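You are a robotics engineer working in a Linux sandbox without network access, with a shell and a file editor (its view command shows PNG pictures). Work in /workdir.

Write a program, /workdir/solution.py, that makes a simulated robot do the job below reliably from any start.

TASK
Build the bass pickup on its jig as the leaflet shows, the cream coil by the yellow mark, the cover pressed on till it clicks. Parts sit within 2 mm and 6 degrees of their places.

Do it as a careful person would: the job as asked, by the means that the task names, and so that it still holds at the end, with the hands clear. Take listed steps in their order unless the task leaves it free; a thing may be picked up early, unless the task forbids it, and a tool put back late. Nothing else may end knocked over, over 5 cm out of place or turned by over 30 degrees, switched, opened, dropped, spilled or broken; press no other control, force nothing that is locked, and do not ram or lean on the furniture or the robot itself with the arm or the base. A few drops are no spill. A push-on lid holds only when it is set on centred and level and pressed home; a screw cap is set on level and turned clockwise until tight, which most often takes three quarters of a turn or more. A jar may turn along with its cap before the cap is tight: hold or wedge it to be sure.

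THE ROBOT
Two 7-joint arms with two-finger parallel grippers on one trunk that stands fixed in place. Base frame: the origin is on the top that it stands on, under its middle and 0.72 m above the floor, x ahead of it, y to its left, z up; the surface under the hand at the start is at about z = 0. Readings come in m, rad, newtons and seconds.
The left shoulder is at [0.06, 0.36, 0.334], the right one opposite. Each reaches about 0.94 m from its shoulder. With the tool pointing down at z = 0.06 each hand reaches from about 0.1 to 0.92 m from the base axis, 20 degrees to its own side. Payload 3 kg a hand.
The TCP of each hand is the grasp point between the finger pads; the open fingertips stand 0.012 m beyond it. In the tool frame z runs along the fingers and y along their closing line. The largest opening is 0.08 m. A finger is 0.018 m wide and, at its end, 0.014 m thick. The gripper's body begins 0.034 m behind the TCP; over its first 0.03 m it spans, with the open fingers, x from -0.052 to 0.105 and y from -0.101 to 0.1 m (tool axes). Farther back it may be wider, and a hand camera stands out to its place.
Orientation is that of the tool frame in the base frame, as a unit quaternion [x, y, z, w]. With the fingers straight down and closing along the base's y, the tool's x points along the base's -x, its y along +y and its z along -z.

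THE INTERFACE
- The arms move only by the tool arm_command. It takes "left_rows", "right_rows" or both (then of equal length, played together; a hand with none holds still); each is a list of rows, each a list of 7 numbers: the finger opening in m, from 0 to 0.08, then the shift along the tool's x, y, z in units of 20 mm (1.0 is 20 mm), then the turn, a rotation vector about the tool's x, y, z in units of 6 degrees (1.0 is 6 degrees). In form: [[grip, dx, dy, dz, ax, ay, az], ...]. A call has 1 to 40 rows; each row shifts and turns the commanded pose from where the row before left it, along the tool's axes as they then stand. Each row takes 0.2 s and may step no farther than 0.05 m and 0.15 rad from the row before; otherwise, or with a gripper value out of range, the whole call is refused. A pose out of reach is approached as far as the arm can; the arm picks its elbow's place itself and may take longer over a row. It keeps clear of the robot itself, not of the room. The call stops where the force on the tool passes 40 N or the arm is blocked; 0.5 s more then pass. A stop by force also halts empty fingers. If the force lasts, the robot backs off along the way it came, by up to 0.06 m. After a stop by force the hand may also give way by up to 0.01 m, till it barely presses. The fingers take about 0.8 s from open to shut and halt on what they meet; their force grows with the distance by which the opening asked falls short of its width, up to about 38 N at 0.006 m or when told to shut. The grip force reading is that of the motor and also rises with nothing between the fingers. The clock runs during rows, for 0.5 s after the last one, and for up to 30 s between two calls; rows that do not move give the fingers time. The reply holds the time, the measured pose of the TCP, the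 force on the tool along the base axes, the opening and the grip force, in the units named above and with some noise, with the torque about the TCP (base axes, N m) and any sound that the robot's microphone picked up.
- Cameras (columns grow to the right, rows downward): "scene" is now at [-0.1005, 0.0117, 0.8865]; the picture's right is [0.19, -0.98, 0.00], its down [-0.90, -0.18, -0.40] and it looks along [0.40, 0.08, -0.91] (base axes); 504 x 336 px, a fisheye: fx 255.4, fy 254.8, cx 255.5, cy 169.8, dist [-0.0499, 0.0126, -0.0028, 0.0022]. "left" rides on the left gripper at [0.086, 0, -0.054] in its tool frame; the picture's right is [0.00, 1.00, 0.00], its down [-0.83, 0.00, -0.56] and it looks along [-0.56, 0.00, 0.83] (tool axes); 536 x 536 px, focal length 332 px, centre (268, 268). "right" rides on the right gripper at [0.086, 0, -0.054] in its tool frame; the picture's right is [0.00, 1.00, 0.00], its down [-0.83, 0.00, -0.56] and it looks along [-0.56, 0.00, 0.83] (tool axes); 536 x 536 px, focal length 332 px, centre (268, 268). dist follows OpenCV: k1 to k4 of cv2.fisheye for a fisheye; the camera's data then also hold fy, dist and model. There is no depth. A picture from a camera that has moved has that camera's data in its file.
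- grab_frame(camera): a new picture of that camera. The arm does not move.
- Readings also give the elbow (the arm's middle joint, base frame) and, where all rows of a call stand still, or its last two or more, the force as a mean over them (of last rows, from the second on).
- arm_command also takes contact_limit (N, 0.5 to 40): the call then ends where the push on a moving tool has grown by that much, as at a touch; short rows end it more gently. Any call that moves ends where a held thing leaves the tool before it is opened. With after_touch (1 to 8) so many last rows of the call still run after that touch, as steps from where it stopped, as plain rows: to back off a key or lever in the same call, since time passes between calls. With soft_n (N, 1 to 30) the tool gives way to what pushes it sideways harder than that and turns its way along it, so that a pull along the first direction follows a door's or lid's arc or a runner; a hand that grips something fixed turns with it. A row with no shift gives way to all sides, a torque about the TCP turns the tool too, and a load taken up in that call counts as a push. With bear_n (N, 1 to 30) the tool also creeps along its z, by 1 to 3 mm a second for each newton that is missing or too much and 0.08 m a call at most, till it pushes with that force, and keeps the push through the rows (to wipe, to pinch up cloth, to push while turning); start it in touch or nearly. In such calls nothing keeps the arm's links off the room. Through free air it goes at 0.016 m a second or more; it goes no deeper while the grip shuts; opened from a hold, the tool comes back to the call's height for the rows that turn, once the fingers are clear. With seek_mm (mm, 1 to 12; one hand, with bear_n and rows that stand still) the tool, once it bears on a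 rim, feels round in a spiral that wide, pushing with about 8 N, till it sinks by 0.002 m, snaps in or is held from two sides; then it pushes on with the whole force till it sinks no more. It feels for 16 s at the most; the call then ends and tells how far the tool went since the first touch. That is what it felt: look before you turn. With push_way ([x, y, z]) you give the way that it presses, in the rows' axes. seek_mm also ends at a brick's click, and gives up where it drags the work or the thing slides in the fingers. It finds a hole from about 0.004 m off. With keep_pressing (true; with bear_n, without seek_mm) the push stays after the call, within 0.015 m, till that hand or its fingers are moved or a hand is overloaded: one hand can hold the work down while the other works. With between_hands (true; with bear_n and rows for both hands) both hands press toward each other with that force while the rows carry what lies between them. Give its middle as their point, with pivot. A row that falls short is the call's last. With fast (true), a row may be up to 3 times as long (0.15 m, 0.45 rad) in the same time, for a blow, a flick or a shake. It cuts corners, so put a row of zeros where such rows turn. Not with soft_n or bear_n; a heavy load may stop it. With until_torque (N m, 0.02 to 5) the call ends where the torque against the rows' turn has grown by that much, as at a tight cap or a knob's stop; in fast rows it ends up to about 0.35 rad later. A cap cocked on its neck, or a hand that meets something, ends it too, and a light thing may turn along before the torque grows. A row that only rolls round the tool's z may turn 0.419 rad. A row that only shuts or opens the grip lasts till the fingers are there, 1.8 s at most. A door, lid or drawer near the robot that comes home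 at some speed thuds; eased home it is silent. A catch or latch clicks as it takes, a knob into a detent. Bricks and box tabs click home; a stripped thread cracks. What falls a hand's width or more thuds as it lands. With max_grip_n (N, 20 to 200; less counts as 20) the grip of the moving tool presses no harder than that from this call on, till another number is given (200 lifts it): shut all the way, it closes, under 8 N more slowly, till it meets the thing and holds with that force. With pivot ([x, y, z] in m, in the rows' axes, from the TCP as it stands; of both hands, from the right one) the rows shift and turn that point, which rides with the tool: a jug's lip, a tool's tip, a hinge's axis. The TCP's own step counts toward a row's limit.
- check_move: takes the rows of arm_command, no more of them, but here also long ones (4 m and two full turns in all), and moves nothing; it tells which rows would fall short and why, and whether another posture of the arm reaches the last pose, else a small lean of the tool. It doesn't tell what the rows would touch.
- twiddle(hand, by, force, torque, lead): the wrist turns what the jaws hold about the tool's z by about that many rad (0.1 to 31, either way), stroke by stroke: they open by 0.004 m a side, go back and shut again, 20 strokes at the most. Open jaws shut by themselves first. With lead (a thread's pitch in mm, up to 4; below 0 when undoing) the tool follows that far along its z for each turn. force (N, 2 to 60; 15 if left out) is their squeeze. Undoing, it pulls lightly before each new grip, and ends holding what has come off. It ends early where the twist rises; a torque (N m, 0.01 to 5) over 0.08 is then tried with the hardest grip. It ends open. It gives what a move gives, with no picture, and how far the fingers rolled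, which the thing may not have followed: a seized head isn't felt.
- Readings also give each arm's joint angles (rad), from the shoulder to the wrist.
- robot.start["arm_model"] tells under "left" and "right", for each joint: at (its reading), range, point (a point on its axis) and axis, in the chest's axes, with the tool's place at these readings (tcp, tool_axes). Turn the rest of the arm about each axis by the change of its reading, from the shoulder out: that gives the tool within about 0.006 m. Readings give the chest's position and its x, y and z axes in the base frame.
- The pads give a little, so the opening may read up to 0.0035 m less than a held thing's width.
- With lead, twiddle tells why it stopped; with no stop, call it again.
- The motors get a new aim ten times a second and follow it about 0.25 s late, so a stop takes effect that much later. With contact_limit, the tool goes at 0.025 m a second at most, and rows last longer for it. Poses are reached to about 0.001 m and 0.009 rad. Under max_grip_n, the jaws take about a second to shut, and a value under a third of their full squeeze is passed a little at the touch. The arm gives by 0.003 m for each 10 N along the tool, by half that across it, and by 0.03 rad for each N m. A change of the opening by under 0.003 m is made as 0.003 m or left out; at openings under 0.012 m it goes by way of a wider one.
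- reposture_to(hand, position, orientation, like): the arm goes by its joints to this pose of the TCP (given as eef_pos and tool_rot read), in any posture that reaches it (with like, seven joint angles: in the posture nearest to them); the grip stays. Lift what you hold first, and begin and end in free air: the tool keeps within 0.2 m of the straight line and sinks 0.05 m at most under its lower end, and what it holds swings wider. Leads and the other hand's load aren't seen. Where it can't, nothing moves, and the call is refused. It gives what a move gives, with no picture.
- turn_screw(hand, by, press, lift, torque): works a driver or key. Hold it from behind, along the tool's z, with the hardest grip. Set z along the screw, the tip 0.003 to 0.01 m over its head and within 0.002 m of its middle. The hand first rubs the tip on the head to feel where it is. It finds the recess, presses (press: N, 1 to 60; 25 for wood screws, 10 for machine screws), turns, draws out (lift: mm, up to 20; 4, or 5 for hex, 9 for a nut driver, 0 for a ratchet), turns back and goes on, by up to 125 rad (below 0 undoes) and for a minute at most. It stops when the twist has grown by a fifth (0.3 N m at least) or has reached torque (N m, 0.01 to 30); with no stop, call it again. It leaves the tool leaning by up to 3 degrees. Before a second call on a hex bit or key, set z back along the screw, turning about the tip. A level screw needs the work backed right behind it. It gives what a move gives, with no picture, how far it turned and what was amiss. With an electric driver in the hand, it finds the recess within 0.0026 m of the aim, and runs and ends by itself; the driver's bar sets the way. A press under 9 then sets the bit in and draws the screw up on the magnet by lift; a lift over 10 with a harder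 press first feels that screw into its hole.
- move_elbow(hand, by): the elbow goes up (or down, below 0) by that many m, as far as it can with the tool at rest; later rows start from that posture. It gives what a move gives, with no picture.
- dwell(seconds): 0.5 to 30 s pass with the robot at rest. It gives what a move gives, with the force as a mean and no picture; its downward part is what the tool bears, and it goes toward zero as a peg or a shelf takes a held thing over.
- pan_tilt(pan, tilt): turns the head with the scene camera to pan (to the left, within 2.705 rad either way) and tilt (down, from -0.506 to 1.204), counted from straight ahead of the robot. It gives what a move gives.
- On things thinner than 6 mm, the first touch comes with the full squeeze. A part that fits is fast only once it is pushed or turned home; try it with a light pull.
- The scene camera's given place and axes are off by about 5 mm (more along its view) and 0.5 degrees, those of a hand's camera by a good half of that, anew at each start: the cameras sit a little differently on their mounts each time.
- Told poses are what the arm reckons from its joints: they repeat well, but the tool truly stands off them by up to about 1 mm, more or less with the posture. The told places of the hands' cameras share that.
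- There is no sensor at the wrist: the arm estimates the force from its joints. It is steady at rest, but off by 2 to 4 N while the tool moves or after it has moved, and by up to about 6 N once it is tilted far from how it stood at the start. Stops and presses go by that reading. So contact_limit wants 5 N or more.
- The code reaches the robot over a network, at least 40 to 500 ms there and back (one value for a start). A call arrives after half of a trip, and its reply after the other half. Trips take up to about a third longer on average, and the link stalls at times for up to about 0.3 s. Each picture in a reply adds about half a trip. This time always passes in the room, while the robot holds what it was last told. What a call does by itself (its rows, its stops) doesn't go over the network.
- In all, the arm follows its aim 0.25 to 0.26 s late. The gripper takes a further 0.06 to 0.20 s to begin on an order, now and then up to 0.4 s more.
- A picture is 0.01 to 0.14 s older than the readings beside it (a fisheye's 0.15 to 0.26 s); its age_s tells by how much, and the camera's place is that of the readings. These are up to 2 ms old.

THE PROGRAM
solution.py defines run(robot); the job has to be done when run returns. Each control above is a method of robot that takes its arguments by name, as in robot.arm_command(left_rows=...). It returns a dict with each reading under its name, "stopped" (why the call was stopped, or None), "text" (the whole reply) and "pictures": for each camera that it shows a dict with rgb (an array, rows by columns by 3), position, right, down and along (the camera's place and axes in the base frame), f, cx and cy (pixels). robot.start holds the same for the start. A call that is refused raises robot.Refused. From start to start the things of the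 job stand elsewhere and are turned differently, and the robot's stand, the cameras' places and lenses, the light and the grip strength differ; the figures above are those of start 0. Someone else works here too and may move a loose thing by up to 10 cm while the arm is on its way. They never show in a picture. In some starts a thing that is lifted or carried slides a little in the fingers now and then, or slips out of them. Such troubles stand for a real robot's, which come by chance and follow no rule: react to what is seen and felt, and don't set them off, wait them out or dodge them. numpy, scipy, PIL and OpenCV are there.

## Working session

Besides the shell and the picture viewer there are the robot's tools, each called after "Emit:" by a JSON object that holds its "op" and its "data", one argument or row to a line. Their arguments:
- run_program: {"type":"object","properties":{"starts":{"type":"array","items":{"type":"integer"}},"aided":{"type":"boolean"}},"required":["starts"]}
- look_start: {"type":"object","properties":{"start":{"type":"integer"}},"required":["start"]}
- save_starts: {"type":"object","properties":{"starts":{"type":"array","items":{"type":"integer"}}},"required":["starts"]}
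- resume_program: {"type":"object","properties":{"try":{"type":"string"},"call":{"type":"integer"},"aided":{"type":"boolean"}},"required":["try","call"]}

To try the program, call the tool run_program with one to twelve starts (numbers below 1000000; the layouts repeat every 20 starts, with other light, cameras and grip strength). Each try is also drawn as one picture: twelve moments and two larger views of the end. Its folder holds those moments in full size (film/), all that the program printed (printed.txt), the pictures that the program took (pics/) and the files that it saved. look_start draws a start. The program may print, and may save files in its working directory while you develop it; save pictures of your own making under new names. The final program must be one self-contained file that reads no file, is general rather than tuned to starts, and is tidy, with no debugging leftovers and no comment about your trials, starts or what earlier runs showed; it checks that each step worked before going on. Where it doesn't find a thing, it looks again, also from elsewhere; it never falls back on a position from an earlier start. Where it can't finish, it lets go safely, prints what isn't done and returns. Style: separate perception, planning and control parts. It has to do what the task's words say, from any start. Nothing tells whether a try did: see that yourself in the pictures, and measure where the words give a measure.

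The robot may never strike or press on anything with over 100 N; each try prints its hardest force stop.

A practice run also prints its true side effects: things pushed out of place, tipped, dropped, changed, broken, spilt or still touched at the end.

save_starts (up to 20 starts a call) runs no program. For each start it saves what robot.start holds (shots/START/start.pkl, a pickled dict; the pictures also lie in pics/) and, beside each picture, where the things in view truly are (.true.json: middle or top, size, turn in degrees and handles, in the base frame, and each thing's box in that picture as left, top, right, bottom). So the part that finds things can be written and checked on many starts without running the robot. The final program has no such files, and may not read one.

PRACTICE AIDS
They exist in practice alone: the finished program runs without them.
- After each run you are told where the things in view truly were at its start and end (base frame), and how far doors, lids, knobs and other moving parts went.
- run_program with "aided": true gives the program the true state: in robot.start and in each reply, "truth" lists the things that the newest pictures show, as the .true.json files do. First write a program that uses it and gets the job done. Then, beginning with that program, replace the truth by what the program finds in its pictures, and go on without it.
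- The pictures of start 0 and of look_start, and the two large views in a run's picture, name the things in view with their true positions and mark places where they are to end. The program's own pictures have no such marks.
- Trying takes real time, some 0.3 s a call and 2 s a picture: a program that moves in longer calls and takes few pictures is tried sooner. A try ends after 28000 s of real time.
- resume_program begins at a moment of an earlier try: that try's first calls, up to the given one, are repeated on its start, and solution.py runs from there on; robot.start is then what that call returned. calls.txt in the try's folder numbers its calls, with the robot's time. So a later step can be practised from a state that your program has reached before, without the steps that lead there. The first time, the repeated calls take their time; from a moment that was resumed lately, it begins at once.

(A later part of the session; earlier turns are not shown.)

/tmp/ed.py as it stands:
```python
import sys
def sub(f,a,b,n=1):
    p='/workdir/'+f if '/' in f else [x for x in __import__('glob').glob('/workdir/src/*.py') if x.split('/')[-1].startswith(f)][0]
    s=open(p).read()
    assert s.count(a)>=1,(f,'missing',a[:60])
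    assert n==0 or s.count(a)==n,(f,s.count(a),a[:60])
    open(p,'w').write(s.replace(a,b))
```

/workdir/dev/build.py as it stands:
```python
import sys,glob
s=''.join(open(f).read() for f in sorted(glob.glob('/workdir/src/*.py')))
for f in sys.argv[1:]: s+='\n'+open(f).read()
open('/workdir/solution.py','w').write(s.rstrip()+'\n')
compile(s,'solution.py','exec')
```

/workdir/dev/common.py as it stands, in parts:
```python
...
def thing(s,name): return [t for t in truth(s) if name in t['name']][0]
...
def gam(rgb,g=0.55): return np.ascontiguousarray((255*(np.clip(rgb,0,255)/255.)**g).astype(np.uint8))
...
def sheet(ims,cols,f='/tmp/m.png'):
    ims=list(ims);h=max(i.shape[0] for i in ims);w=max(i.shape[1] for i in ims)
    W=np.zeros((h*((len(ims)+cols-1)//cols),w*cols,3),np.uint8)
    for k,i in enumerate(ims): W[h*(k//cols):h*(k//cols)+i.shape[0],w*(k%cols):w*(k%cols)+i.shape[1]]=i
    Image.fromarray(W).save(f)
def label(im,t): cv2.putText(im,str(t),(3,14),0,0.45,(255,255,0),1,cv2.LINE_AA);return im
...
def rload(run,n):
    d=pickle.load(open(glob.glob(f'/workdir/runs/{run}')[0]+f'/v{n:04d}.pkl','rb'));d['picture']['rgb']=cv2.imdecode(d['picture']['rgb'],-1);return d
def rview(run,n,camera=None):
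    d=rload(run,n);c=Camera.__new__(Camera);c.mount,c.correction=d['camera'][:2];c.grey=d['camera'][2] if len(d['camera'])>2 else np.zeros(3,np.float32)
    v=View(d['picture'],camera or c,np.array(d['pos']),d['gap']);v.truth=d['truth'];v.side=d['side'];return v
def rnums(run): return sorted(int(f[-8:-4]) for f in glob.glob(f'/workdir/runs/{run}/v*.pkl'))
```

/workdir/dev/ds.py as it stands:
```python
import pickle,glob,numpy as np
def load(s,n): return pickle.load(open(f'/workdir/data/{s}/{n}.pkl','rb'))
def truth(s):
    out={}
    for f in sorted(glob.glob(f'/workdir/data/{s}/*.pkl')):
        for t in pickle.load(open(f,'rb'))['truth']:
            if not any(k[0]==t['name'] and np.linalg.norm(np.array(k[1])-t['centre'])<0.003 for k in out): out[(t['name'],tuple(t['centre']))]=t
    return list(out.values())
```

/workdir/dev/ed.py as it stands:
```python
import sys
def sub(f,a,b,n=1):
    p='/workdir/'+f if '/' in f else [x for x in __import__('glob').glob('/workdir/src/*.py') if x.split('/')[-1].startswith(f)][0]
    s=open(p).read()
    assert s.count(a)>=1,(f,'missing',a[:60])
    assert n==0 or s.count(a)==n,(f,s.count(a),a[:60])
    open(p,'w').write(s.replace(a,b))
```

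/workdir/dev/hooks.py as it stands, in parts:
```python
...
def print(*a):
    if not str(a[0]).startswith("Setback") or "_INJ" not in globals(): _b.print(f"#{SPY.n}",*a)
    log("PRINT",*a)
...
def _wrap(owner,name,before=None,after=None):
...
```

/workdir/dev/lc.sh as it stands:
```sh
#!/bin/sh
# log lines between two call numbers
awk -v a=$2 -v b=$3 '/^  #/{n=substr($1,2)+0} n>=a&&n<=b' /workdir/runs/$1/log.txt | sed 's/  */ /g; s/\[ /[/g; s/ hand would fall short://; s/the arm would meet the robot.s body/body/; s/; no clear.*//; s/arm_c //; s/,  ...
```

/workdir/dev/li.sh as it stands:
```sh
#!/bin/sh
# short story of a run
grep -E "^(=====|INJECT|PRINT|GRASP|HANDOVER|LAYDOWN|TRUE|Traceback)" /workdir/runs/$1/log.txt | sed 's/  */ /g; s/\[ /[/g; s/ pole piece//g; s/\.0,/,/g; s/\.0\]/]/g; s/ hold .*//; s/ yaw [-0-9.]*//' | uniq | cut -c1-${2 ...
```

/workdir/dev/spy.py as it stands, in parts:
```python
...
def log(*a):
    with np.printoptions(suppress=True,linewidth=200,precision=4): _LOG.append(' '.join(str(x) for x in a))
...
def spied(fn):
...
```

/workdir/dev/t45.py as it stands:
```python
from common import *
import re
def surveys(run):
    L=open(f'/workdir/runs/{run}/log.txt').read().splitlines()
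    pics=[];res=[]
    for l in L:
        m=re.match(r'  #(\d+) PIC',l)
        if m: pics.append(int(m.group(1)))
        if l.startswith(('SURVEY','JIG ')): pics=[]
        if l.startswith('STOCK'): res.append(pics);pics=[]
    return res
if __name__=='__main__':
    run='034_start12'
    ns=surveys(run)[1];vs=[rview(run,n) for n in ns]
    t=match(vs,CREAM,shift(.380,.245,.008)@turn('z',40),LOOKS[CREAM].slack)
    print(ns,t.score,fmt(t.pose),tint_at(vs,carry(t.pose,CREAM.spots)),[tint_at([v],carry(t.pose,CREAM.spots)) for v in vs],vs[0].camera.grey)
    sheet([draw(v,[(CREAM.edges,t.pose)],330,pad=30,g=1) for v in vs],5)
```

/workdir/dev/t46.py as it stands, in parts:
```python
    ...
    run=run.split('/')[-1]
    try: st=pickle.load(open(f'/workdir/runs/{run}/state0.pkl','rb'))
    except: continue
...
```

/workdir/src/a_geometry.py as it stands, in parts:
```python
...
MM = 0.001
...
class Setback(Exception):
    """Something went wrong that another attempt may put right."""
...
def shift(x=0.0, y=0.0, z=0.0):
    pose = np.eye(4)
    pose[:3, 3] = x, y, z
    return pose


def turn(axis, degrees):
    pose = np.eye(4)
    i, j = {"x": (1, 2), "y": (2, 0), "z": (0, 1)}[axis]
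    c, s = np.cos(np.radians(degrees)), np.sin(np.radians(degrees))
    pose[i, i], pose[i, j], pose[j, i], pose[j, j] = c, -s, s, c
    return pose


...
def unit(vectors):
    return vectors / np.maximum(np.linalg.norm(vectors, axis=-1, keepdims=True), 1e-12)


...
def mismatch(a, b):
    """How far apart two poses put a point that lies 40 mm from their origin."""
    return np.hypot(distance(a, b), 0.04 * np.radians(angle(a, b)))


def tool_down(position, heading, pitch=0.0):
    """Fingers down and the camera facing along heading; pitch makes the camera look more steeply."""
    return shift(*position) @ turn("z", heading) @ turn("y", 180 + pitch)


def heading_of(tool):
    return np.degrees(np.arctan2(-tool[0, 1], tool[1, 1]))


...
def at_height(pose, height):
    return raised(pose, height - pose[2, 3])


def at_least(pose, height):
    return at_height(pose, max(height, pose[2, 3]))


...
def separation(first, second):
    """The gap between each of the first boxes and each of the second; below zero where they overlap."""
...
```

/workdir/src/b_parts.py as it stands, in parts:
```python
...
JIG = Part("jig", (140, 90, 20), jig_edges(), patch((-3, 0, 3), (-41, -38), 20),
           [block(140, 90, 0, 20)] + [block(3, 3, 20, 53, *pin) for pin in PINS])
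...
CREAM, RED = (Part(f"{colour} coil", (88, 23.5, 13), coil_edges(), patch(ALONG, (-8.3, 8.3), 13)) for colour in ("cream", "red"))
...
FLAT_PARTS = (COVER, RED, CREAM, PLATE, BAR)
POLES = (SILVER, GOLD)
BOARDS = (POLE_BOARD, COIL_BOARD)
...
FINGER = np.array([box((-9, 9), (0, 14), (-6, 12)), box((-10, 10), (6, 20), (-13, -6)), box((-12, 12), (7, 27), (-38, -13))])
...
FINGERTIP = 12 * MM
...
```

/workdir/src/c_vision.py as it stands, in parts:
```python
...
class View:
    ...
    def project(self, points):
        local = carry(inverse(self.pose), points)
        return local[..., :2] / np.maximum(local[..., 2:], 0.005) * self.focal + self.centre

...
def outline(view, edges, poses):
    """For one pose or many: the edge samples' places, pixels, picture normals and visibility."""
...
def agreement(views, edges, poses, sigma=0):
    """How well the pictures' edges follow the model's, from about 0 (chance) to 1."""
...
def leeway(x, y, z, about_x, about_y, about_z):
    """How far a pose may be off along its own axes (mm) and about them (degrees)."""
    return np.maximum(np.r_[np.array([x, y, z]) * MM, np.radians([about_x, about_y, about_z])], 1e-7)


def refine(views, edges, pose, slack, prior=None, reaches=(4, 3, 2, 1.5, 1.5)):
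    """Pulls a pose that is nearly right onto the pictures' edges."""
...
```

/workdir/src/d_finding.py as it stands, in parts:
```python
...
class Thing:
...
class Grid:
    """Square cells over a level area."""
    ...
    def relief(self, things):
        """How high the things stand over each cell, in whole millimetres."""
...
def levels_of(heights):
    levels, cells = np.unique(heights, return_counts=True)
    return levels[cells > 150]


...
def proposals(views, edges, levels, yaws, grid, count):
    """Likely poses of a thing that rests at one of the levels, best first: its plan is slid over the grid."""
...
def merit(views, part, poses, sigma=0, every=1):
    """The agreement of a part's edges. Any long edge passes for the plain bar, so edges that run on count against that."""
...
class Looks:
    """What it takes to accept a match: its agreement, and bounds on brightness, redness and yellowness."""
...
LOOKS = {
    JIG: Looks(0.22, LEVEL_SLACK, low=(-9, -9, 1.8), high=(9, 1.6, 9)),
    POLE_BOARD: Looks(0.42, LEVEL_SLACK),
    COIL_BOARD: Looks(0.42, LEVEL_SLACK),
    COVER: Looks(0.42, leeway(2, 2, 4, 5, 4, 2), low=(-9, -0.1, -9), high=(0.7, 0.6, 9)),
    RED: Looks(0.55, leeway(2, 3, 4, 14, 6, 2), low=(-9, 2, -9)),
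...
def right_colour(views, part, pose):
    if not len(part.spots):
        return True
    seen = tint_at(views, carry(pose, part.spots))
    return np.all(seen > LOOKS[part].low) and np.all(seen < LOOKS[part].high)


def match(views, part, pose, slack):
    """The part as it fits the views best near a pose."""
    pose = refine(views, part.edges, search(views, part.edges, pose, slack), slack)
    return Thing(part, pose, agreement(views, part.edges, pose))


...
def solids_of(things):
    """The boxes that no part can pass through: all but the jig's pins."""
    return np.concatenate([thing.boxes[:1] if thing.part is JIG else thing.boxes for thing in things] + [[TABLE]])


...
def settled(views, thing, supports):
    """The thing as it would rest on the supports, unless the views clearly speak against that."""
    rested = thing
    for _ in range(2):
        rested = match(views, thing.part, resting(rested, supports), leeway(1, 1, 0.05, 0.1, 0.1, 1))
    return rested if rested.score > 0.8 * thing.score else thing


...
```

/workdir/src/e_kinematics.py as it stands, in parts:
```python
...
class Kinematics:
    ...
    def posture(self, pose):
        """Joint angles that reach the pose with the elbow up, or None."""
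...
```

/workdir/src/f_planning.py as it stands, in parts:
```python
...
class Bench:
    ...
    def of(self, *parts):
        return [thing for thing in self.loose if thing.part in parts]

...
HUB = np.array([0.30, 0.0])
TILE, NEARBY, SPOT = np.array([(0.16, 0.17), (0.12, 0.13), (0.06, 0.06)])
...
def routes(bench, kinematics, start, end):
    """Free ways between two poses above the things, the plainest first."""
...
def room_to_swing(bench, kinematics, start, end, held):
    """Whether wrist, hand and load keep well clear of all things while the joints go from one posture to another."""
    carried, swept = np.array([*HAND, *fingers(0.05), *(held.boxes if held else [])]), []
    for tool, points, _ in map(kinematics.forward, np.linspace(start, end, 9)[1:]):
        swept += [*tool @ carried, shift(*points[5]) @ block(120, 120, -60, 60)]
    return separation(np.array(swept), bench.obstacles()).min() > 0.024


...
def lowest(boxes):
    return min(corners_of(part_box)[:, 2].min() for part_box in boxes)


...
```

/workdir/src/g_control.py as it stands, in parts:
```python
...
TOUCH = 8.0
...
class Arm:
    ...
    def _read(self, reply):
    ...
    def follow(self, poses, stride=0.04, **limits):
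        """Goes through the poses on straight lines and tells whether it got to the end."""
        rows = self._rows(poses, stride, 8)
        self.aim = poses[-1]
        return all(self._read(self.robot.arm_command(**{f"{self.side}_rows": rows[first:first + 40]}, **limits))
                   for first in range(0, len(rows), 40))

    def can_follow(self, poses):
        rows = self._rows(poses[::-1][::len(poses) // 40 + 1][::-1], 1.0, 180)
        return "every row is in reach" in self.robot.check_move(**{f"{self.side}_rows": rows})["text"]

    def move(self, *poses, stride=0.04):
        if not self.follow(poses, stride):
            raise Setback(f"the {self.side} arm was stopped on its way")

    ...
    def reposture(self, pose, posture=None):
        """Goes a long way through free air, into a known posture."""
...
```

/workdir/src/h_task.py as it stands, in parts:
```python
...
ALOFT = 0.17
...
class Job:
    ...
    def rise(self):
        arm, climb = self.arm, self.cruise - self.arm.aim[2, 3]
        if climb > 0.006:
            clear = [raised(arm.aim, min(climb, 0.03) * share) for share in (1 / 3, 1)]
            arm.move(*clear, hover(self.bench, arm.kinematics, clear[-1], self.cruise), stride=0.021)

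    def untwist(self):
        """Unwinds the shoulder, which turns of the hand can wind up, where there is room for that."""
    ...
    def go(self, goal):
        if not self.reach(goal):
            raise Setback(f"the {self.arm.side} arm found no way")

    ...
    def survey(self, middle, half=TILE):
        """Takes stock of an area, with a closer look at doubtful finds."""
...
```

```bash
cd /workdir/dev && cat > t47.py <<'EOF'
from common import *
from t45 import surveys
def lenient(views,part,pose,mm=0.5):
    tot=w=0
    for v in views:
        p=refine([v],part.edges,pose,leeway(mm,mm,0,0,0,0),reaches=(4,3,2))
        s=outline(v,part.edges,p)[3].sum();tot+=agreement([v],part.edges,p)*max(s,.3*len(part.edges));w+=s
    return tot/max(w,.3*len(part.edges)*min(3,len(views)))
P={p.name:p for p in FLAT_PARTS+BOARDS+POLES}
out=[]
for run in sorted(sum((glob.glob('/workdir/runs/'+a) for a in sys.argv[2:]),[])):
    run=run.split('/')[-1]
    try: st=pickle.load(open(f'/workdir/runs/{run}/state0.pkl','rb'))
    except: continue
    S=surveys(run);s=int(run.split('start')[1])%20
    jig=Thing(JIG,st['jig']);loose=[Thing(P[n],p,sc) for n,p,sc in st['loose']]
    for side,ns in zip((-1,1),S):
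        vs=[rview(run,n) for n in ns]
        middle=jig.place+[0,.24*side];half=TILE
        for part in BOARDS+FLAT_PARTS:
            supports=[jig]+[t for t in loose if t.part in BOARDS and t.part is not part]
            grid=Grid(middle,half+part.length/2,1.5*MM)
            if part in BOARDS: poses=[pose@turn('z',way) for pose in proposals(vs,part.plan,[0.0],range(0,360,2),grid,6) for way in (0,180)];supports=[jig]
            else: poses=proposals(vs,part.plan,levels_of(grid.relief(supports))*MM,range(0,180,3),grid,10)
            ref=[t.place for t in loose if t.part is part] or [np.array(thing(s,part.name)['centre'][:2])]
            for pose in poses:
                t=match(vs,part,pose,LOOKS[part].slack)
                ok=right_colour(vs,part,t.pose) and separation(t.boxes,solids_of(supports)).min()>-5*MM
                others=[o for o in loose if o.part in FLAT_PARTS[:FLAT_PARTS.index(part)]] if part in FLAT_PARTS else []
                ok2=separation(t.boxes,solids_of(others)).min()>-5*MM
                out.append((run,side,part.name,float(np.linalg.norm(t.place-ref[0])),bool(ok),bool(ok2),float(t.score),float(lenient(vs,part,t.pose)),float(merit(vs,part,t.pose)),t.pose))
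    pickle.dump(out,open(sys.argv[1],'wb'))
EOF
(OMP_NUM_THREADS=1 timeout 560 python t47.py /tmp/a.pkl '032*' '034_start1*' &  OMP_NUM_THREADS=1 timeout 560 python t47.py /tmp/b.pkl '033*' '034_start[02-9]'; wait) 2>&1 | tail -5
cat > t48.py <<'EOF'
import pickle,numpy as np
o=pickle.load(open('/tmp/a.pkl','rb'))+pickle.load(open('/tmp/b.pkl','rb'))
print(len({r[0] for r in o}))
for name in dict.fromkeys(r[2] for r in o):
    R=[r for r in o if r[2]==name]
    tr={}
    for r in R:
        if r[3]<.004 and r[6]>tr.get(r[0],(0,))[0]: tr[r[0]]=(r[6],r[7],r[4])
    print(name,'true strict',np.sort([v[0] for v in tr.values()])[:4].round(2),'len',np.sort([v[1] for v in tr.values()])[:4].round(2),'n',len(tr),'bad colour',[k for k,v in tr.items() if not v[2]])
    F=sorted([r for r in R if r[3]>.03 and r[4] and r[5]],key=lambda r:-r[7])[:5]
    print('    false',[(r[0][1:].replace('start',''),round(r[6],2),round(r[7],2)) for r in F])
EOF
python t48.py
```

```text
36
pole board true strict [0.6  0.6  0.61 0.61] len [0.63 0.66 0.67 0.67] n 36 bad colour []
    false [('33_49', 0.5, 0.5), ('33_42', 0.47, 0.49), ('33_56', 0.42, 0.48), ('32_50', 0.4, 0.47), ('33_56', 0.41, 0.47)]
coil board true strict [0.43 0.46 0.47 0.49] len [0.51 0.55 0.55 0.56] n 36 bad colour []
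    false [('34_16', 0.37, 0.4), ('33_47', 0.35, 0.4), ('32_53', 0.36, 0.4), ('33_41', 0.35, 0.4), ('32_55', 0.37, 0.4)]
cover true strict [0.54 0.59 0.59 0.59] len [0.62 0.63 0.63 0.65] n 36 bad colour []
    false [('33_49', 0.31, 0.32), ('32_55', 0.3, 0.31), ('32_55', 0.29, 0.31), ('33_77', 0.28, 0.3), ('32_43', 0.29, 0.3)]
red coil true strict [0.51 0.58 0.6  0.64] len [0.67 0.73 0.75 0.76] n 36 bad colour []
    false [('32_43', 0.43, 0.46), ('32_44', 0.4, 0.43), ('34_4', 0.38, 0.42), ('32_58', 0.39, 0.4), ('33_54', 0.37, 0.39)]
cream coil true strict [0.49 0.52 0.54 0.58] len [0.7  0.71 0.73 0.73] n 36 bad colour []
    false [('32_55', 0.38, 0.41), ('32_52', 0.32, 0.37), ('32_55', 0.34, 0.37), ('33_56', 0.35, 0.36), ('32_59', 0.34, 0.35)]
base plate true strict [0.46 0.48 0.48 0.48] len [0.54 0.57 0.58 0.59] n 36 bad colour []
    false [('32_59', 0.37, 0.37), ('34_19', 0.36, 0.37), ('33_56', 0.33, 0.35), ('34_1', 0.32, 0.33), ('32_53', 0.32, 0.33)]
ferrite bar true strict [0.39 0.42 0.42 0.43] len [0.46 0.51 0.52 0.52] n 36 bad colour []
    false [('34_1', 0.4, 0.45), ('33_46', 0.31, 0.4), ('34_16', 0.35, 0.39), ('34_8', 0.35, 0.38), ('33_46', 0.29, 0.38)]
```

```bash
cd /workdir && grep -n "PRINT" runs/034_start9/log.txt | tail -14 | cut -c1-120; n=$(grep -n "found no way\|no free spot" runs/034_start9/log.txt | head -1 | cut -d: -f1); echo $n; grep -v "PIC\|every row" runs/034_start9/log.txt | grep -B22 -m1 "found no way\|no free spot" | sed 's/  */ /g' | cut -c1-330
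```

```text
427:PRINT Setback: the silver pole piece slipped out of the fingers.
460:PRINT Setback: the silver pole piece slipped out of the fingers.
615:PRINT Setback: the left arm found no way.
754:PRINT Setback: there is no free spot on the table.
893:PRINT Setback: there is no free spot on the table.
1032:PRINT Setback: there is no free spot on the table.
1171:PRINT Setback: there is no free spot on the table.
1310:PRINT Setback: there is no free spot on the table.
1449:PRINT Setback: there is no free spot on the table.
1588:PRINT Setback: there is no free spot on the table.
1727:PRINT Setback: there is no free spot on the table.
1866:PRINT Setback: there is no free spot on the table.
1867:PRINT Stopped: the silver pole piece could not be fitted.
2010:PRINT Not done: silver pole piece, gold pole piece, gold pole piece, gold pole piece, gold pole piece, cover.
615
 #575 arm_c l t=909.8 [334.7 -40.9 121. ] F [0.92, 2.39, 0.99] gap 79.6 0.2 q [0.84, 0.26, 0.15, 2.31, -0.22, 0.76, -0.4] e [-0.2, -0.2, 0.0, 0.2, 0.0, -0.3]
 #579 arm_c l t=914.8 [334.5 -1.1 120.3] F [0.38, 1.05, 0.84] gap 79.6 0.1 q [0.66, 0.12, 0.22, 2.6, -0.61, 0.34, -1.68] e [-0.4, -0.4, -0.7, -0.1, 0.3, 0.1]
 #583 arm_c l t=919.8 [375.2 39.3 121.3] F [-1.36, 1.57, 0.92] gap 79.6 0.0 q [0.76, 0.17, 0.06, 2.46, -0.24, 0.69, -0.55] e [0.3, -0.0, 0.3, 0.2, 0.0, -0.1]
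 #587 arm_c l t=925.9 [374.9 -0.6 120.4] F [2.41, 3.38, 2.35] gap 79.6 0.1 q [0.83, 0.19, 0.0, 2.46, 0.43, 0.52, 1.24] e [0.0, 0.1, -0.6, 0.1, -0.2, 0.1]
STOCK pole b[263, -158, 0]t0s0.67 coil b[310, 301, 0]t0s0.58 cover[212, -262, 7]t8s0.61 silver[376, 0, 5]t90s1.20 gold p[205, -160, 19]t0s1.18 gold p[342, -81, 11]t0s1.13 gold p[250, -40, 19]t0s0.99 gold p[286, -165, 19]t0s0.98
TRUE [([278.0, 99.0, 33.0], 8.0, 0), ([278.0, 61.0, 33.0], 136.0, 180), ([278.0, 79.0, 33.0], -78.0, 0), ([376.0, 0.0, 5.0], -180.0, 90)]
 #591 arm_c l t=934.8 [374.6 -9.2 95.4] F [0.94, 2.61, 0.59] gap 23.4 0.1 q [1.43, 0.31, -0.52, 2.44, 0.35, 0.46, 2.07] e [-0.1, 0.5, 0.4, -0.1, 0.1, 0.0]
SECOND True 0.32 [ 0.06 1.29 0.06 -5.55 0. 0. ] err [-1.5 0.4 -0.3] yaw 0.0 tilt 90.0/90
 #594 arm_c l t=939.6 [374.3 -9.7 43.5] F [0.2, 0.3, 1.8] gap 23.4 0.1 {'contact_limit': 8.0} q [1.56, 0.52, -0.6, 2.38, 0.74, 0.43, 1.9] e [-0.1, -0.1, 0.5, 0.1, 0.1, 0.1]
SECOND True 0.51 [ 0.01 -0.21 0.1 -0.61 0. -0. ] err [-1.2 0.5 -0.3] yaw 0.0 tilt 90.0/90
 #597 arm_c l t=944.2 [374.6 -9.4 12.7] F [1.7, -0.7, 2.3] gap 23.4 0.1 {'contact_limit': 8.0} q [1.49, 0.6, -0.51, 2.34, 0.82, 0.38, 1.85] e [-0.1, 0.1, -0.3, -0.0, -0.0, -0.2]
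GRASP left silver pole piece [374.8 0.5 4.7] s1.20 err [-1.2 0.5 -0.3] yaw 0.0 tilt 90.0/90 to the other hand cost 4.9 open 23.5 pitch 0 hold [-10. 0. 8.] head 90
 #598 arm_c l t=945.9 [374.7 -9.4 12.8] F [2.4, 0.85, 1.49] gap 8.2 32.5 q [1.5, 0.6, -0.52, 2.34, 0.81, 0.39, 1.87] e [-0.0, 0.1, -0.2, -0.2, -0.5, -0.3]
 #599 arm_c l t=947.5 [374.5 -9.6 93.5] F [1.1, 0.1, 1.1] gap 8.2 32.5 q [1.8, 0.44, -0.86, 2.4, 0.67, 0.55, 1.97] e [-0.2, -0.1, -1.5, -0.1, -0.4, -0.1]
HANDOVER
 #600 check left hand would fall short: row 4, 5, 6, 7, 8, 9, 10, 11, 12, 13, 14, 15, 16, 17, 18, 19, 20, 21, 22, 23, 24, 25, 26 (row 4: the arm would meet the ro
 #601 check left hand would fall short: row 4, 5, 6, 7, 8, 9, 10, 11, 12, 13, 14, 15, 16, 17, 18, 19, 20, 21, 22, 23, 24, 25, 26 (row 4: the arm would meet the ro
 #602 check left hand would fall short: row 6, 7, 8, 9, 10, 11, 12, 13, 14, 15, 16, 17, 18, 19, 20, 21, 22, 23, 24, 25, 26, 27, 28, 29, 30 (row 6: the arm would m
 #603 check left hand would fall short: row 6, 7, 8, 9, 10, 11, 12, 13, 14, 15, 16, 17, 18, 19, 20, 21, 22, 23, 24, 25, 26, 27, 28, 29 (row 6: the arm would meet 
 #604 check left hand would fall short: row 7, 8, 9, 10, 11, 12, 13, 14, 15, 16, 17, 18, 19, 20, 21, 22, 23, 24, 25, 26, 27, 28, 29, 30 (row 7: the arm would meet
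 #605 check left hand would fall short: row 6, 7, 8, 9, 10, 11, 12, 13, 14, 15, 16, 17, 18, 19, 20, 21, 22, 23, 24, 25, 26, 27, 28, 29 (row 6: the arm would meet 
 #606 check left hand would fall short: row 7, 8, 9, 10, 11, 12, 13, 14, 15, 16, 17, 18, 19, 20, 21, 22, 23, 24, 25, 26, 27, 28, 29, 30 (row 7: the arm would meet
PRINT Setback: the left arm found no way.
```

```bash
cd /workdir && grep -v "PIC" runs/034_start12/log.txt | grep -B9 -m2 "stopped on its way" | sed 's/  */ /g' | cut -c1-400; grep -l "stopped on its way" runs/03[0-4]*/log.txt; grep -c "would fall short" runs/03[2-4]*/log.txt | sed 's/runs.//; s/.log.txt//' | tr '\n' ' '
```

```text
 #319 arm_c l t=515.7 [ 199.7 -169.5 164.4] F [-0.21, 0.56, -0.51] gap 80.1 0.0 q [1.15, 0.33, 0.19, 2.06, -0.14, 0.97, -0.14] e [-0.3, 0.5, -0.6, -0.4, 0.1, -0.3]
 #322 check every row is in reach
 #323 arm_c l t=521.7 [ 160. -130.3 164.5] F [-2.3, 0.6, 0.37] gap 80.1 0.1 q [0.9, 0.11, 0.45, 2.5, -0.4, 0.39, -2.22] e [0.0, -0.3, -0.5, -0.4, -0.0, -0.1]
 #326 check every row is in reach
 #327 arm_c l t=527.6 [ 293.8 -263.1 165.1] F [-1.4, 1.5, 0.8] gap 80.1 0.0 q [1.15, 0.66, 0.08, 1.5, -0.08, 1.19, -0.05] e [0.5, 0.3, 0.2, -0.1, 0.3, -0.2]
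 #328 arm_c l t=529.4 [ 319.9 -290.1 166.3] F [-1.88, 0.64, 1.42] gap 80.1 0.2 q [1.17, 0.77, 0.0, 1.32, 0.08, 1.25, 0.36] e [-0.1, -0.1, 1.3, -0.2, -0.2, -0.2]
 #331 check every row is in reach
 #332 arm_c l t=535.3 [300.1 -0. 165.9] F [1.1, -0.5, 0.7] gap 80.1 0.0 q [1.0, -0.02, 0.03, 2.57, -0.33, 0.67, -1.06] e [0.1, -0.0, -0.3, 0.2, 0.2, 0.2]
 #333 arm_c l t=540.1 [ 94.6 -102. 165.1] F [-2.3, 1.6, 1.1] gap 80.1 0.0 q [0.25, 0.16, 1.27, 2.49, -0.6, 0.68, -1.14] left hand out of reach, approached as far as the arm can: row 13 (row 13: the arm would meet the robot's body; short by 0.024 m and 0.0 rad) e [0.0, 0.0, 0.0, 0.0, 0.0, 0.0]
PRINT Setback: the left arm was stopped on its way.
--
 #458 arm_c l t=731.4 [ 200.3 -170.5 165.2] F [-0.01, 1.21, 0.36] gap 80.1 0.1 q [1.09, 0.34, 0.25, 2.05, -0.16, 0.98, -0.13] e [0.3, -0.5, 0.2, -0.1, 0.3, -0.3]
 #461 check every row is in reach
 #462 arm_c l t=737.3 [ 159.9 -130. 164.8] F [-1.23, 1.75, -0.72] gap 80.1 0.0 q [0.83, 0.11, 0.52, 2.5, -0.42, 0.4, -2.2] e [-0.1, -0.0, -0.2, -0.2, 0.0, 0.2]
 #465 check every row is in reach
 #466 arm_c l t=743.2 [ 293.7 -262.6 165.4] F [-0.5, 2.2, -1.0] gap 80.1 0.1 q [1.14, 0.66, 0.1, 1.51, -0.09, 1.18, -0.04] e [0.4, 0.7, 0.4, -0.1, 0.0, -0.2]
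 #467 arm_c l t=745.0 [ 320.3 -289.5 165.4] F [-1.53, 0.44, -0.66] gap 80.1 0.1 q [1.13, 0.77, 0.05, 1.33, 0.04, 1.24, 0.37] e [0.3, 0.5, 0.4, 0.0, -0.2, -0.1]
 #470 check every row is in reach
 #471 arm_c l t=751.0 [299.6 -0.3 165.4] F [-0.3, 0.4, -0.1] gap 80.1 0.2 q [0.94, -0.02, 0.09, 2.57, -0.33, 0.66, -1.06] e [-0.4, -0.3, -0.1, 0.1, 0.0, -0.0]
 #472 arm_c l t=755.7 [ 93.1 -103.7 165.2] F [-1.5, 0.9, 0.7] gap 80.1 0.0 q [0.26, 0.17, 1.26, 2.48, -0.6, 0.69, -1.13] left hand out of reach, approached as far as the arm can: row 13 (row 13: the arm would meet the robot's body; short by 0.024 m and 0.0 rad) e [0.0, 0.0, 0.0, 0.0, 0.0, 0.0]
PRINT Setback: the left arm was stopped on its way.
runs/034_start12/log.txt
032_start40:0 032_start43:0 032_start44:0 032_start48:0 032_start50:0 032_start51:0 032_start52:0 032_start53:0 032_start55:0 032_start57:0 032_start58:0 032_start59:0 033_start41:0 033_start42:0 033_start45:0 033_start46:0 033_start47:0 033_start49:0 033_start54:0 033_start56:0 033_start60:0 033_start63:0 033_start71:0 033_start77:0 034_start0:0 034_start1:0 034_start10:0 034_start12:63 034_start16:0 034_start19:0 034_start2:42 034_start3:0 034_start4:0 034_start5:0 034_start8:0 034_start9:1377 
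```

```bash
cd /workdir/dev && cat > /tmp/e.py <<'EOF'
from ed import sub
# A
sub('c','''def search(views, edges, pose, slack''','''def agreement_apiece(views, edges, pose):
    """Like agreement, but every view may be slightly out of line with the others."""
    seen = np.array([outline(view, edges, pose)[3].mean() for view in views])
    scores = [agreement([view], edges, refine([view], edges, pose, leeway(0.5, 0.5, 0, 0, 0, 0), reaches=(4, 3, 2))) for view in views]
    return np.maximum(seen, 0.3) @ scores / max(seen.sum(), 0.3 * min(len(views), 3))


def search(views, edges, pose, slack''')
sub('d','''        if (thing.score > (0.25 if dropped else LOOKS[part].agreement) and right_colour(views, part, thing.pose)
                and separation(thing.boxes, solids_of(supports + others)).min() > -5 * MM):
            return thing if part in (JIG, *BOARDS) else settled(views, thing, supports + others)
''','''        if (right_colour(views, part, thing.pose) and separation(thing.boxes, solids_of(supports + others)).min() > -5 * MM
                and agreement_apiece(views, part.edges, thing.pose) > (0.28 if dropped else LOOKS[part].agreement)):
            pose = thing.pose if part in (JIG, *BOARDS) else settled(views, thing, supports + others).pose
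            return Thing(part, pose, agreement_apiece(views, part.edges, pose))
''')
sub('d','POLE_BOARD: Looks(0.42,','POLE_BOARD: Looks(0.52,')
sub('d','COIL_BOARD: Looks(0.42,','COIL_BOARD: Looks(0.43,')
sub('d','CREAM: Looks(0.55,','CREAM: Looks(0.53,')
# B, C
sub('g','''class Arm:
''','''class OutOfReach(Setback):
    """An arm's joints won't take it where it was sent."""


class Arm:
''')
sub('g','''        arrived = not reply.get("stopped") and "out of reach" not in self.text
''','''        self.stopped = bool(reply.get("stopped"))
        arrived = not self.stopped and "out of reach" not in self.text
''')
sub('g','''    def _rows(self, poses''','''    def _shortfall(self):
        return (Setback if self.stopped else OutOfReach)(f"the {self.side} arm did not get where it was sent")

    def _rows(self, poses''')
sub('g','''        if not self.follow(poses, stride):
            raise Setback(f"the {self.side} arm was stopped on its way")
''','''        if not self.follow(poses, stride):
            raise self._shortfall()
''')
sub('g','''        reply = self.robot.reposture_to(hand=self.side, position=pose[:3, 3].tolist(), like=posture.tolist(),
                                        orientation=Rotation.from_matrix(pose[:3, :3]).as_quat().tolist())
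        self.aim = pose
        if not self._read(reply):
            raise Setback(f"the {self.side} arm was stopped on its way")
''','''        try:
            reply = self.robot.reposture_to(hand=self.side, position=pose[:3, 3].tolist(), like=posture.tolist(),
                                            orientation=Rotation.from_matrix(pose[:3, :3]).as_quat().tolist())
        except self.robot.Refused as refusal:
            raise OutOfReach(f"the {self.side} arm can't change its posture") from refusal
        self.aim = pose
        if not self._read(reply):
            raise self._shortfall()
''')
sub('h','with contextlib.suppress(self.robot.Refused):','with contextlib.suppress(OutOfReach):')
sub('h','''    def reach(self, goal, *onward):
        """Goes to a pose by a way over the things, provided that the onward poses are in reach from there."""
        arm = self.arm
        self.rise()
        self.untwist()
        for route in routes(self.bench, arm.kinematics, arm.aim, at_least(goal, self.cruise)):
            if arm.can_follow([*route, goal, *onward]):
                *legs, last = (route[first:first + 20] for first in range(0, len(route), 20))
                for leg in (*legs, [*last, last[-1], goal]):
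                    arm.move(*leg)
                    self.untwist()
                return True
        return False
''','''    @property
    def home(self):
        """A pose over the middle of the table, where the arm has room to change its posture."""
        inward = self.arm.kinematics.inward
        return tool_down([*HUB + [-0.02, 0.03 * inward], ALOFT], 70 * inward)

    def swing_home(self):
        """Gets the arm out of a dead end by its joints, as soon as it is high enough for that."""
        arm = self.arm
        for height in (ALOFT, ALOFT + 0.05, ALOFT + 0.1):
            home = at_height(self.home, height)
            arm.follow([at_least(arm.aim, height)], stride=0.02)
            if room_to_swing(self.bench, arm.kinematics, arm.joints, arm.kinematics.posture(home), arm.held):
                arm.reposture(home)
                return

    def travel(self, goal, *onward):
        """Takes the plainest free way that the arm can follow, and tells whether there is any free way."""
        arm, route = self.arm, None
        self.rise()
        self.untwist()
        for route in routes(self.bench, arm.kinematics, arm.aim, at_least(goal, self.cruise)):
            if arm.can_follow([*route, goal, *onward]):
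                *legs, last = (route[first:first + 20] for first in range(0, len(route), 20))
                for leg in (*legs, [*last, last[-1], goal]):
                    arm.move(*leg)
                    self.untwist()
                return True
        if route:
            raise OutOfReach(f"the {arm.side} arm is in a dead end")
        return False

    def reach(self, goal, *onward):
        """Goes to a pose by a way over the things, provided that the onward poses are in reach from there."""
        with contextlib.suppress(OutOfReach):
            return self.travel(goal, *onward)
        with contextlib.suppress(OutOfReach):
            if mismatch(self.arm.aim, self.home) > 5 * MM:
                self.swing_home()
                return self.travel(goal, *onward)
        return False
''')
sub('h','''        """Brings the arm into its plain posture over the middle of the table, where it has room for that."""
        inward = self.arm.kinematics.inward
        middle = tool_down([*HUB + [-0.02, 0.03 * inward], ALOFT], 70 * inward)
        self.go(middle)
        self.arm.reposture(middle)
''','''        """Brings the arm home, in its plain posture."""
        self.go(self.home)
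        self.arm.reposture(self.home)
''')
sub('h','''        place = bench.last_seen.get(part, bench.jig.place)
''','''        place = bench.last_seen.setdefault(part, bench.jig.place)
''')
sub('h','''            if not bench.of(part):
                self.survey(middle, half)
''','''            if not bench.of(part):
                with contextlib.suppress(Setback):
                    self.survey(middle, half)
''')
# D
sub('h','''                    by_its_top = at_height(arm.aim, arm.aim[2, 3] - lowest(arm.aim @ FINGER) + held.part.width - 3 * MM)
                    arm.move(by_its_top, by_its_top @ shift(y=0.02), stride=0.003)
''','''                    arm.follow(toppling(laid, heading_of(spot), arm.gap), stride=0.003, contact_limit=TOUCH)
''')
sub('f','''def free_spots(''','''def toppling(thing, heading, gap):
    """Tool poses that tip a part from its side onto its underside. The fingertip strokes upward, or the part would just slide."""
    way, poses = -unit(thing.pose[:2, 2]), []
    for lean in np.radians([0, 0, 0, 15, 30, 45, 60]):
        tip = complex(-thing.part.height, 0.42 * (1 + lean) * thing.part.width) * np.exp(-1j * lean)
        poses.append(tool_down([*thing.place + way * (tip.real + gap / 2), tip.imag + FINGERTIP], heading))
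    return poses


def free_spots(''')
sub('f','''    width, height = (part.height, part.width) if thing.on_side else (part.width, part.height)
''','''    width, height = part.width, part.height
    if thing.on_side:
        width, height, tips = height, width, max(width - 12 * MM, 2 * MM)
''')
EOF
python /tmp/e.py 2>&1 || (cp /tmp/e.py e_.py && python e_.py; rm e_.py); cd ..; grep -n "margin=-0.05\|margin=0.12" src/*.py; sh dev/li.sh 034_start19 | sed -n 1,50p
```

```text
src/h_task.py:197:        for thing in self.bench.doubtful(margin=0.12):
src/h_task.py:199:        for thing in self.bench.doubtful(margin=-0.05):
===== base plate [0. 0. 20.]
GRASP right base plate [264.1 360.6 16. ] s0.57 err [0.1 -0.4 -0. ] tilt 0.0/0 to the jig cost 3.6 open 62.0 pitch 0
INJECT base plate 9
PRINT Setback: the base plate slipped out of the fingers.
TRUE [([290, 70, 24], -89, 0)]
===== ferrite bar [0. 0. 22.]
GRASP right ferrite bar [259. 246.5 15.5] s0.60 err [-0. 0.5 -0.5] tilt 0.0/0 to the jig cost 0.0 open 26.0 pitch 0
INJECT ferrite bar 2
PRINT Setback: the ferrite bar slipped out of the fingers.
TRUE [([259, 246, 19], -93, 0)]
GRASP right ferrite bar [259.1 246.1 15.6] s0.58 err [0.1 0.1 -0.4] tilt 0.0/0 to the jig cost 0.0 open 26.0 pitch 0
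===== cream coil [0. -12. 28.]
GRASP right cream coil [349.4 359.7 8.3] s0.71 err [0.4 -0.3 -0.2] tilt 0.0/0 to the jig cost 0.0 open 37.5 pitch 0
INJECT cream coil 6
PRINT Setback: the cream coil slipped out of the fingers.
TRUE [([297, 130, 34], -103, 93)]
GRASP right cream coil [303. 127.3 37.7] s0.61 err [-0.3 -1.3 3.5] tilt 92.3/93 to the table cost 3.1 open 27.0 pitch 0
LAYDOWN
TRUE [([406, 3, 12], -90, 90)]
GRASP right cream coil [399.2 1.2 13.6] s0.72 err [-0.3 -1.9 1.5] tilt 90.1/90 to the table cost 3.0 open 27.0 pitch 0
LAYDOWN
TRUE [([406, 1, 12], -90, 90)]
GRASP right cream coil [399.4 0. 13.5] s0.69 err [-0.1 -1. 1.5] tilt 89.8/90 to the table cost 4.0 open 27.0 pitch 0
LAYDOWN
TRUE [([406, 0, 12], -90, 90)]
GRASP right cream coil [399.4 -1.4 13.3] s0.69 err [-0.1 -1.5 1.3] tilt 89.9/90 to the table cost 4.0 open 27.0 pitch 0
LAYDOWN
TRUE [([405, 2, 12], -90, 90)]
GRASP right cream coil [398.2 0.4 13.5] s0.68 err [-0.3 -1.6 1.5] tilt 90.0/90 to the table cost 3.0 open 27.0 pitch 0
LAYDOWN
TRUE [([406, 1, 12], -90, 90)]
PRINT Setback: the cream coil won't come to hand.
GRASP right cream coil [399.3 -0.5 13.3] s0.73 err [-0.2 -1.5 1.3] tilt 90.0/90 to the table cost 3.0 open 27.0 pitch 0
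LAYDOWN
TRUE [([406, 1, 12], -90, 90)]
GRASP right cream coil [399.3 -0.6 13.7] s0.70 err [-0.2 -1.6 1.7] tilt 90.0/90 to the table cost 4.0 open 27.0 pitch 0
LAYDOWN
TRUE [([406, 2, 12], -90, 90)]
GRASP right cream coil [3.995e+02 3.000e-01 1.360e+01] s0.69 err [0. -1.7 1.6] tilt 90.0/90 to the table cost 4.0 open 22.2 pitch 0
LAYDOWN
TRUE [([406, 2, 12], -90, 90)]
GRASP right cream coil [399.2 0.9 13.4] s0.69 err [-0.3 -1.1 1.5] tilt 90.0/90 to the table cost 4.0 open 27.0 pitch 0
LAYDOWN
TRUE [([406, 1, 12], -90, 90)]
GRASP right cream coil [3.994e+02 1.000e-01 1.300e+01] s0.72 err [-0.1 -0.9 1. ] tilt 89.9/90 to the table cost 4.0 open 27.0 pitch 0
LAYDOWN
TRUE [([406, 2, 12], -90, 90)]
PRINT Setback: the cream coil won't come to hand.
GRASP right cream coil [400. 0.9 13.3] s0.69 err [0.5 -1.2 1.4] tilt 89.6/90 to the table cost 3.0 open 27.0 pitch 0
LAYDOWN
```

```bash
cd /workdir/dev && cat > t49.py <<'EOF'
from common import *
run='034_start19'
ims=[];seen=[]
for n in rnums(run):
    d=rload(run,n)
    t=[t for t in d['truth'] or [] if 'cream' in t['name']]
    if not t or abs(t[0]['tilt']-90)>3 or t[0]['centre'][2]>.02: continue
    v=rview(run,n);c=np.array(t[0]['centre']);e=v.pose[:3,3]-c
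    if any(np.linalg.norm(e-s)<.04 for s in seen): continue
    seen.append(e)
    p=v.project(c);h=0.06*v.focal/np.linalg.norm(e);k=330/(2*h)
    ims.append(label(cv2.warpAffine(gam(v.rgb,1),np.array([[k,0,165-k*p[0]],[0,k,165-k*p[1]]]),(330,330),flags=cv2.INTER_CUBIC),f'{n} {(e*1000).round()}'))
    if len(ims)==8: break
sheet(ims,4);print(t)
EOF
python t49.py
```

```text
[{'name': 'cream coil', 'centre': [0.405, 0.002, 0.012], 'size': [0.088, 0.023, 0.013], 'yaw': -90.0, 'tilt': 90, 'foot_top_z': [0.0, 0.023]}]
```

View /tmp/m.png

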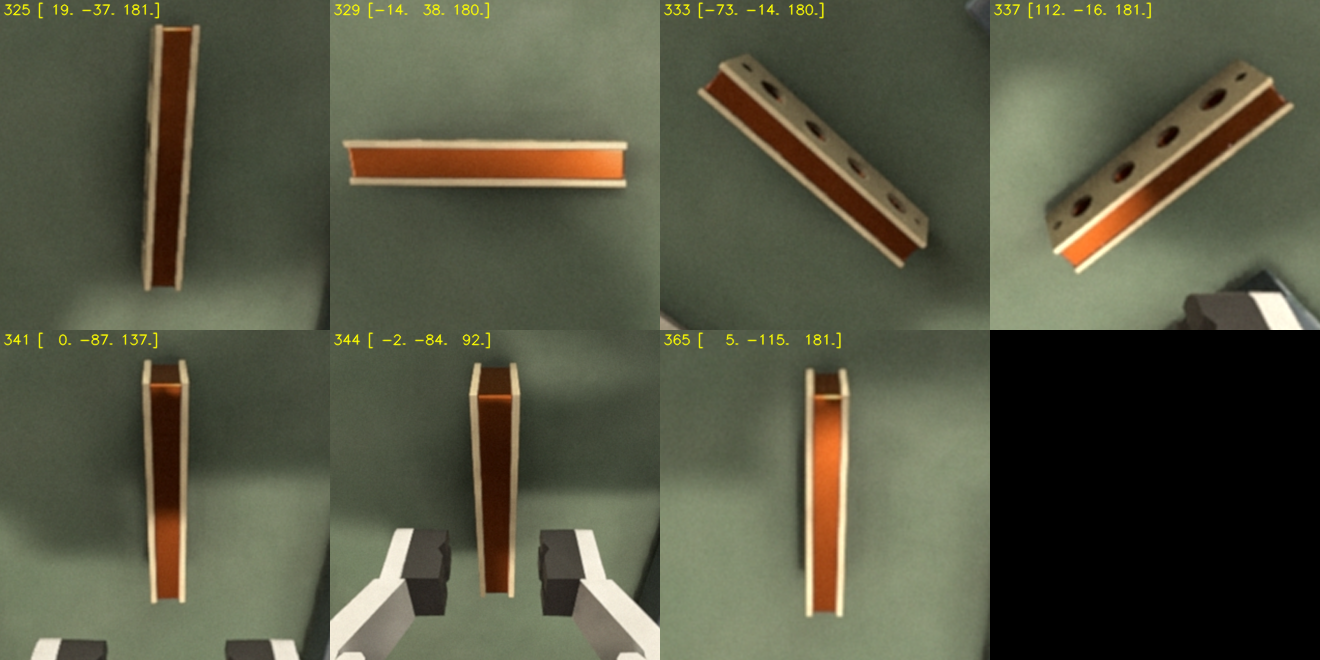

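```bash
cd /workdir && cat dev/resume.py dev/full.py; sh dev/lc.sh 034_start19 305 326 170 | grep -v STOCK; sed -i 's/doubtful(margin=-0.05)/doubtful(margin=-0.03)/; s/doubtful(margin=0.12)/doubtful(margin=0.15)/' src/h_task.py
```

```text
"""python dev/resume.py RUN K LAST [extra.py]: builds a solution.py that goes on from step K up to step LAST (exclusive)"""
import sys,pickle,base64,os
run,k,last=sys.argv[1],int(sys.argv[2]),int(sys.argv[3])
raw=open(f'/workdir/runs/{run}/state{k}.pkl','rb').read()
open('/tmp/res.py','w').write(f'''
import base64 as _b64
def run(robot):
    st=_pk.loads(_b64.b64decode({base64.b64encode(raw)!r}))
    P={{p.name:p for p in (*LOOKS,*POLES)}}
    def mk(c,d): o=c.__new__(c);o.__dict__.update(d);return o
    arms={{}}
    def init(self,r,side):
        a=st['arms'][side];self.__dict__.update(a['own']);self.robot=r;self.kinematics=mk(Kinematics,a['kin']);self.camera=CAMS[side]=mk(Camera,a['cam']);arms[side]=self
    Arm.__init__=init
    job=Job(robot);steps=leaflet();b=job.bench
    job.arm=arms[st['arm']];job.jig_seen_by={{arms[s]:a['jig'] for s,a in st['arms'].items()}}
    b.jig=Thing(JIG,st['jig']);b.backdrop=st['backdrop'];b.loose=[Thing(P[n],p,c) for n,p,c in st['loose']];b.done=steps[:st['k']];b.last_seen={{P[n]:v for n,v in st['last_seen'].items()}}
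    job.begin=lambda:None
    try: job.build(steps[st['k']:{last}])
    except (Setback,Impasse) as e: print('Stopped',e)
    job.finish()
''')
os.system('cd /workdir && python dev/build.py dev/spy.py dev/hooks.py /tmp/res.py '+(' '.join(sys.argv[4:]) or 'dev/full.py'))
print('call',pickle.loads(raw)['call'])
run=spied(run)
TRUE [([297.0 130.0 34.0] -103.0 93)]
 #307 r t=572.5 [296.5 136.7 104.2] F [-2.92 0.9 -0.66] gap 27.0 0.0 q [0.69 0.5 0.48 2.05 -0.42 0.89 0.09]
SECOND True 0.89 [-1.61 -3.24 -0.25 1.19 0.11 2.05] err [-0.3 -1.2 4. ] yaw -0.4 tilt 92.5/93
 #310 r t=577.5 [297. 136.8 68.8] F [-1.6 0.3 0.6] gap 27.0 0.0 {'cl': 8.0} q [0.71 0.59 0.45 2.0 -0.45 0.89 0.11]
SECOND True 0.84 [0.05 0.52 0.08 0.2 -0.06 0.15] err [-0.3 -1.3 3.5] yaw -0.4 tilt 92.3/93
 #313 r t=582.9 [297.2 129.7 40.2] F [-1.6 0.9 -0.3] gap 27.0 0.1 {'cl': 8.0} q [0.72 0.64 0.42 2.01 -0.47 0.84 0.12]
GRASP right cream coil [303. 127.3 37.7] s0.61 err [-0.3 -1.3 3.5] yaw -0.4 tilt 92.3/93 to the table cost 3.1 open 27.0 pitch 0 hold [0. 0. 14.] head 77
 #314 r t=584.5 [297.2 129.8 40.3] F [-1.69 1.0 -0.17] gap 12.8 29.7 q [0.72 0.64 0.42 2.01 -0.47 0.84 0.12]
 #315 r t=586.2 [296.7 129.3 95.5] F [-1.6 -0.2 -0.8] gap 12.9 30.4 q [0.68 0.52 0.48 2.04 -0.4 0.92 0.08]
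LAYDOWN
 #317 r t=588.9 [420.8 0.7 60.4] F [-0.9 0.2 -0.4] gap 12.8 30.3 q [0.28 0.46 0.44 2.33 -0.46 0.44 -0.46]
 #318 r t=592.8 [420.1 0.7 18.9] F [-0.7 -1.5 1.8] gap 12.8 30.1 {'cl': 8.0} q [0.36 0.56 0.36 2.29 -0.55 0.37 -0.39] stopped in row 15 (right hand): touch
 #319 r t=594.5 [420.1 0.6 18.8] F [-0.57 -1.6 1.49] gap 24.8 0.0 q [0.35 0.56 0.36 2.29 -0.55 0.37 -0.39]
 #320 r t=597.7 [399.7 1. 32.1] F [0.2 -1.3 0.7] gap 24.8 0.0 q [0.36 0.51 0.38 2.35 -0.53 0.36 -0.37]
 #321 r t=599.4 [399.7 0.4 94.8] F [-1.2 1.2 -0.8] gap 24.8 0.1 q [0.24 0.34 0.53 2.4 -0.37 0.47 -0.49]
SURVEY (array([0.4262 0.0003]) array([0.06 0.06]))
 #323 r t=601.5 [425.9 39.9 121.5] F [-1.27 -0.35 -0.55] gap 80.1 0.0 q [0.39 0.42 0.49 2.11 -0.44 0.86 -0.4]
```

```bash
cd /workdir && cat > /tmp/x.py <<'EOF'
def _pre(s,steps):
    for a in (s.left,s.right): a._read(s.robot.start);a.aim=a.pose
    s.bench.loose=[t for t in s.bench.loose if t.part is not CREAM];s.bench.last_seen[CREAM]=np.array([.406,.003])
    log('arm',s.arm.side)
_wrap(Job,'build',before=_pre)
ATTEMPTS=1
run=spied(run)
EOF
python dev/resume.py 034_start19 2 3 /tmp/x.py
```

```text
call 258
```

Emit:
{"op": "resume_program", "data": {
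  "try": "034_start19",
  "call": 321,
  "aided": true
}}

```text
start 19: the program ran to its end; ended at 652 s after 25 calls; force stops 0; side effects: none; picture: runs/035_start19/film.png
truly, at the start (base frame, m): pickup base plate middle [0.264, 0.361, 0.02], turned -93.0 degrees; ferrite bar middle [0.259, 0.246, 0.019], turned -93.0 degrees; cream coil middle [0.349, 0.36, 0.015], turned -93.0 degrees; red coil middle [0.392, 0.224, 0.012], turned -83.0 degrees; gold pole piece middle [0.363, -0.104, 0.011], turned 179.0 degrees; pickup cover middle [0.205, -0.237, 0.019], turned -28.0 degrees; boom microphone middle [0.48, -0.12, 0.287], turned 90.0 degrees; pedal leaflet middle [0.604, 0.03, 0.133], turned -90.0 degrees; pickup jig middle [0.29, 0.07, 0.027], turned -90.0 degrees; coil board middle [0.302, 0.305, 0.008], turned -93.0 degrees; pickup leaflet middle [0.604, 0.455, 0.133], turned -90.0 degrees; pole board middle [0.27, -0.165, 0.008], turned -90.0 degrees
truly, at the end (base frame, m): pickup base plate middle [0.29, 0.07, 0.024], turned -90.0 degrees; ferrite bar middle [0.29, 0.071, 0.025], turned -90.0 degrees; cream coil middle [0.406, 0.003, 0.012], turned -90.0 degrees; red coil middle [0.392, 0.224, 0.012], turned -83.0 degrees; gold pole piece middle [0.217, -0.046, 0.019], turned 10.0 degrees; gold pole piece middle [0.363, -0.104, 0.011], turned 179.0 degrees; pickup cover middle [0.205, -0.237, 0.019], turned -28.0 degrees; pedal leaflet middle [0.604, 0.03, 0.133], turned -90.0 degrees; pickup jig middle [0.29, 0.07, 0.027], turned -90.0 degrees; pole board middle [0.27, -0.165, 0.008], turned -90.0 degrees; coil board middle [0.302, 0.305, 0.008], turned -93.0 degrees; pickup leaflet middle [0.604, 0.455, 0.133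], turned -90.0 degrees
#24 Setback: the cream coil needs another grasp.
#24 Stopped the cream coil could not be fitted
```

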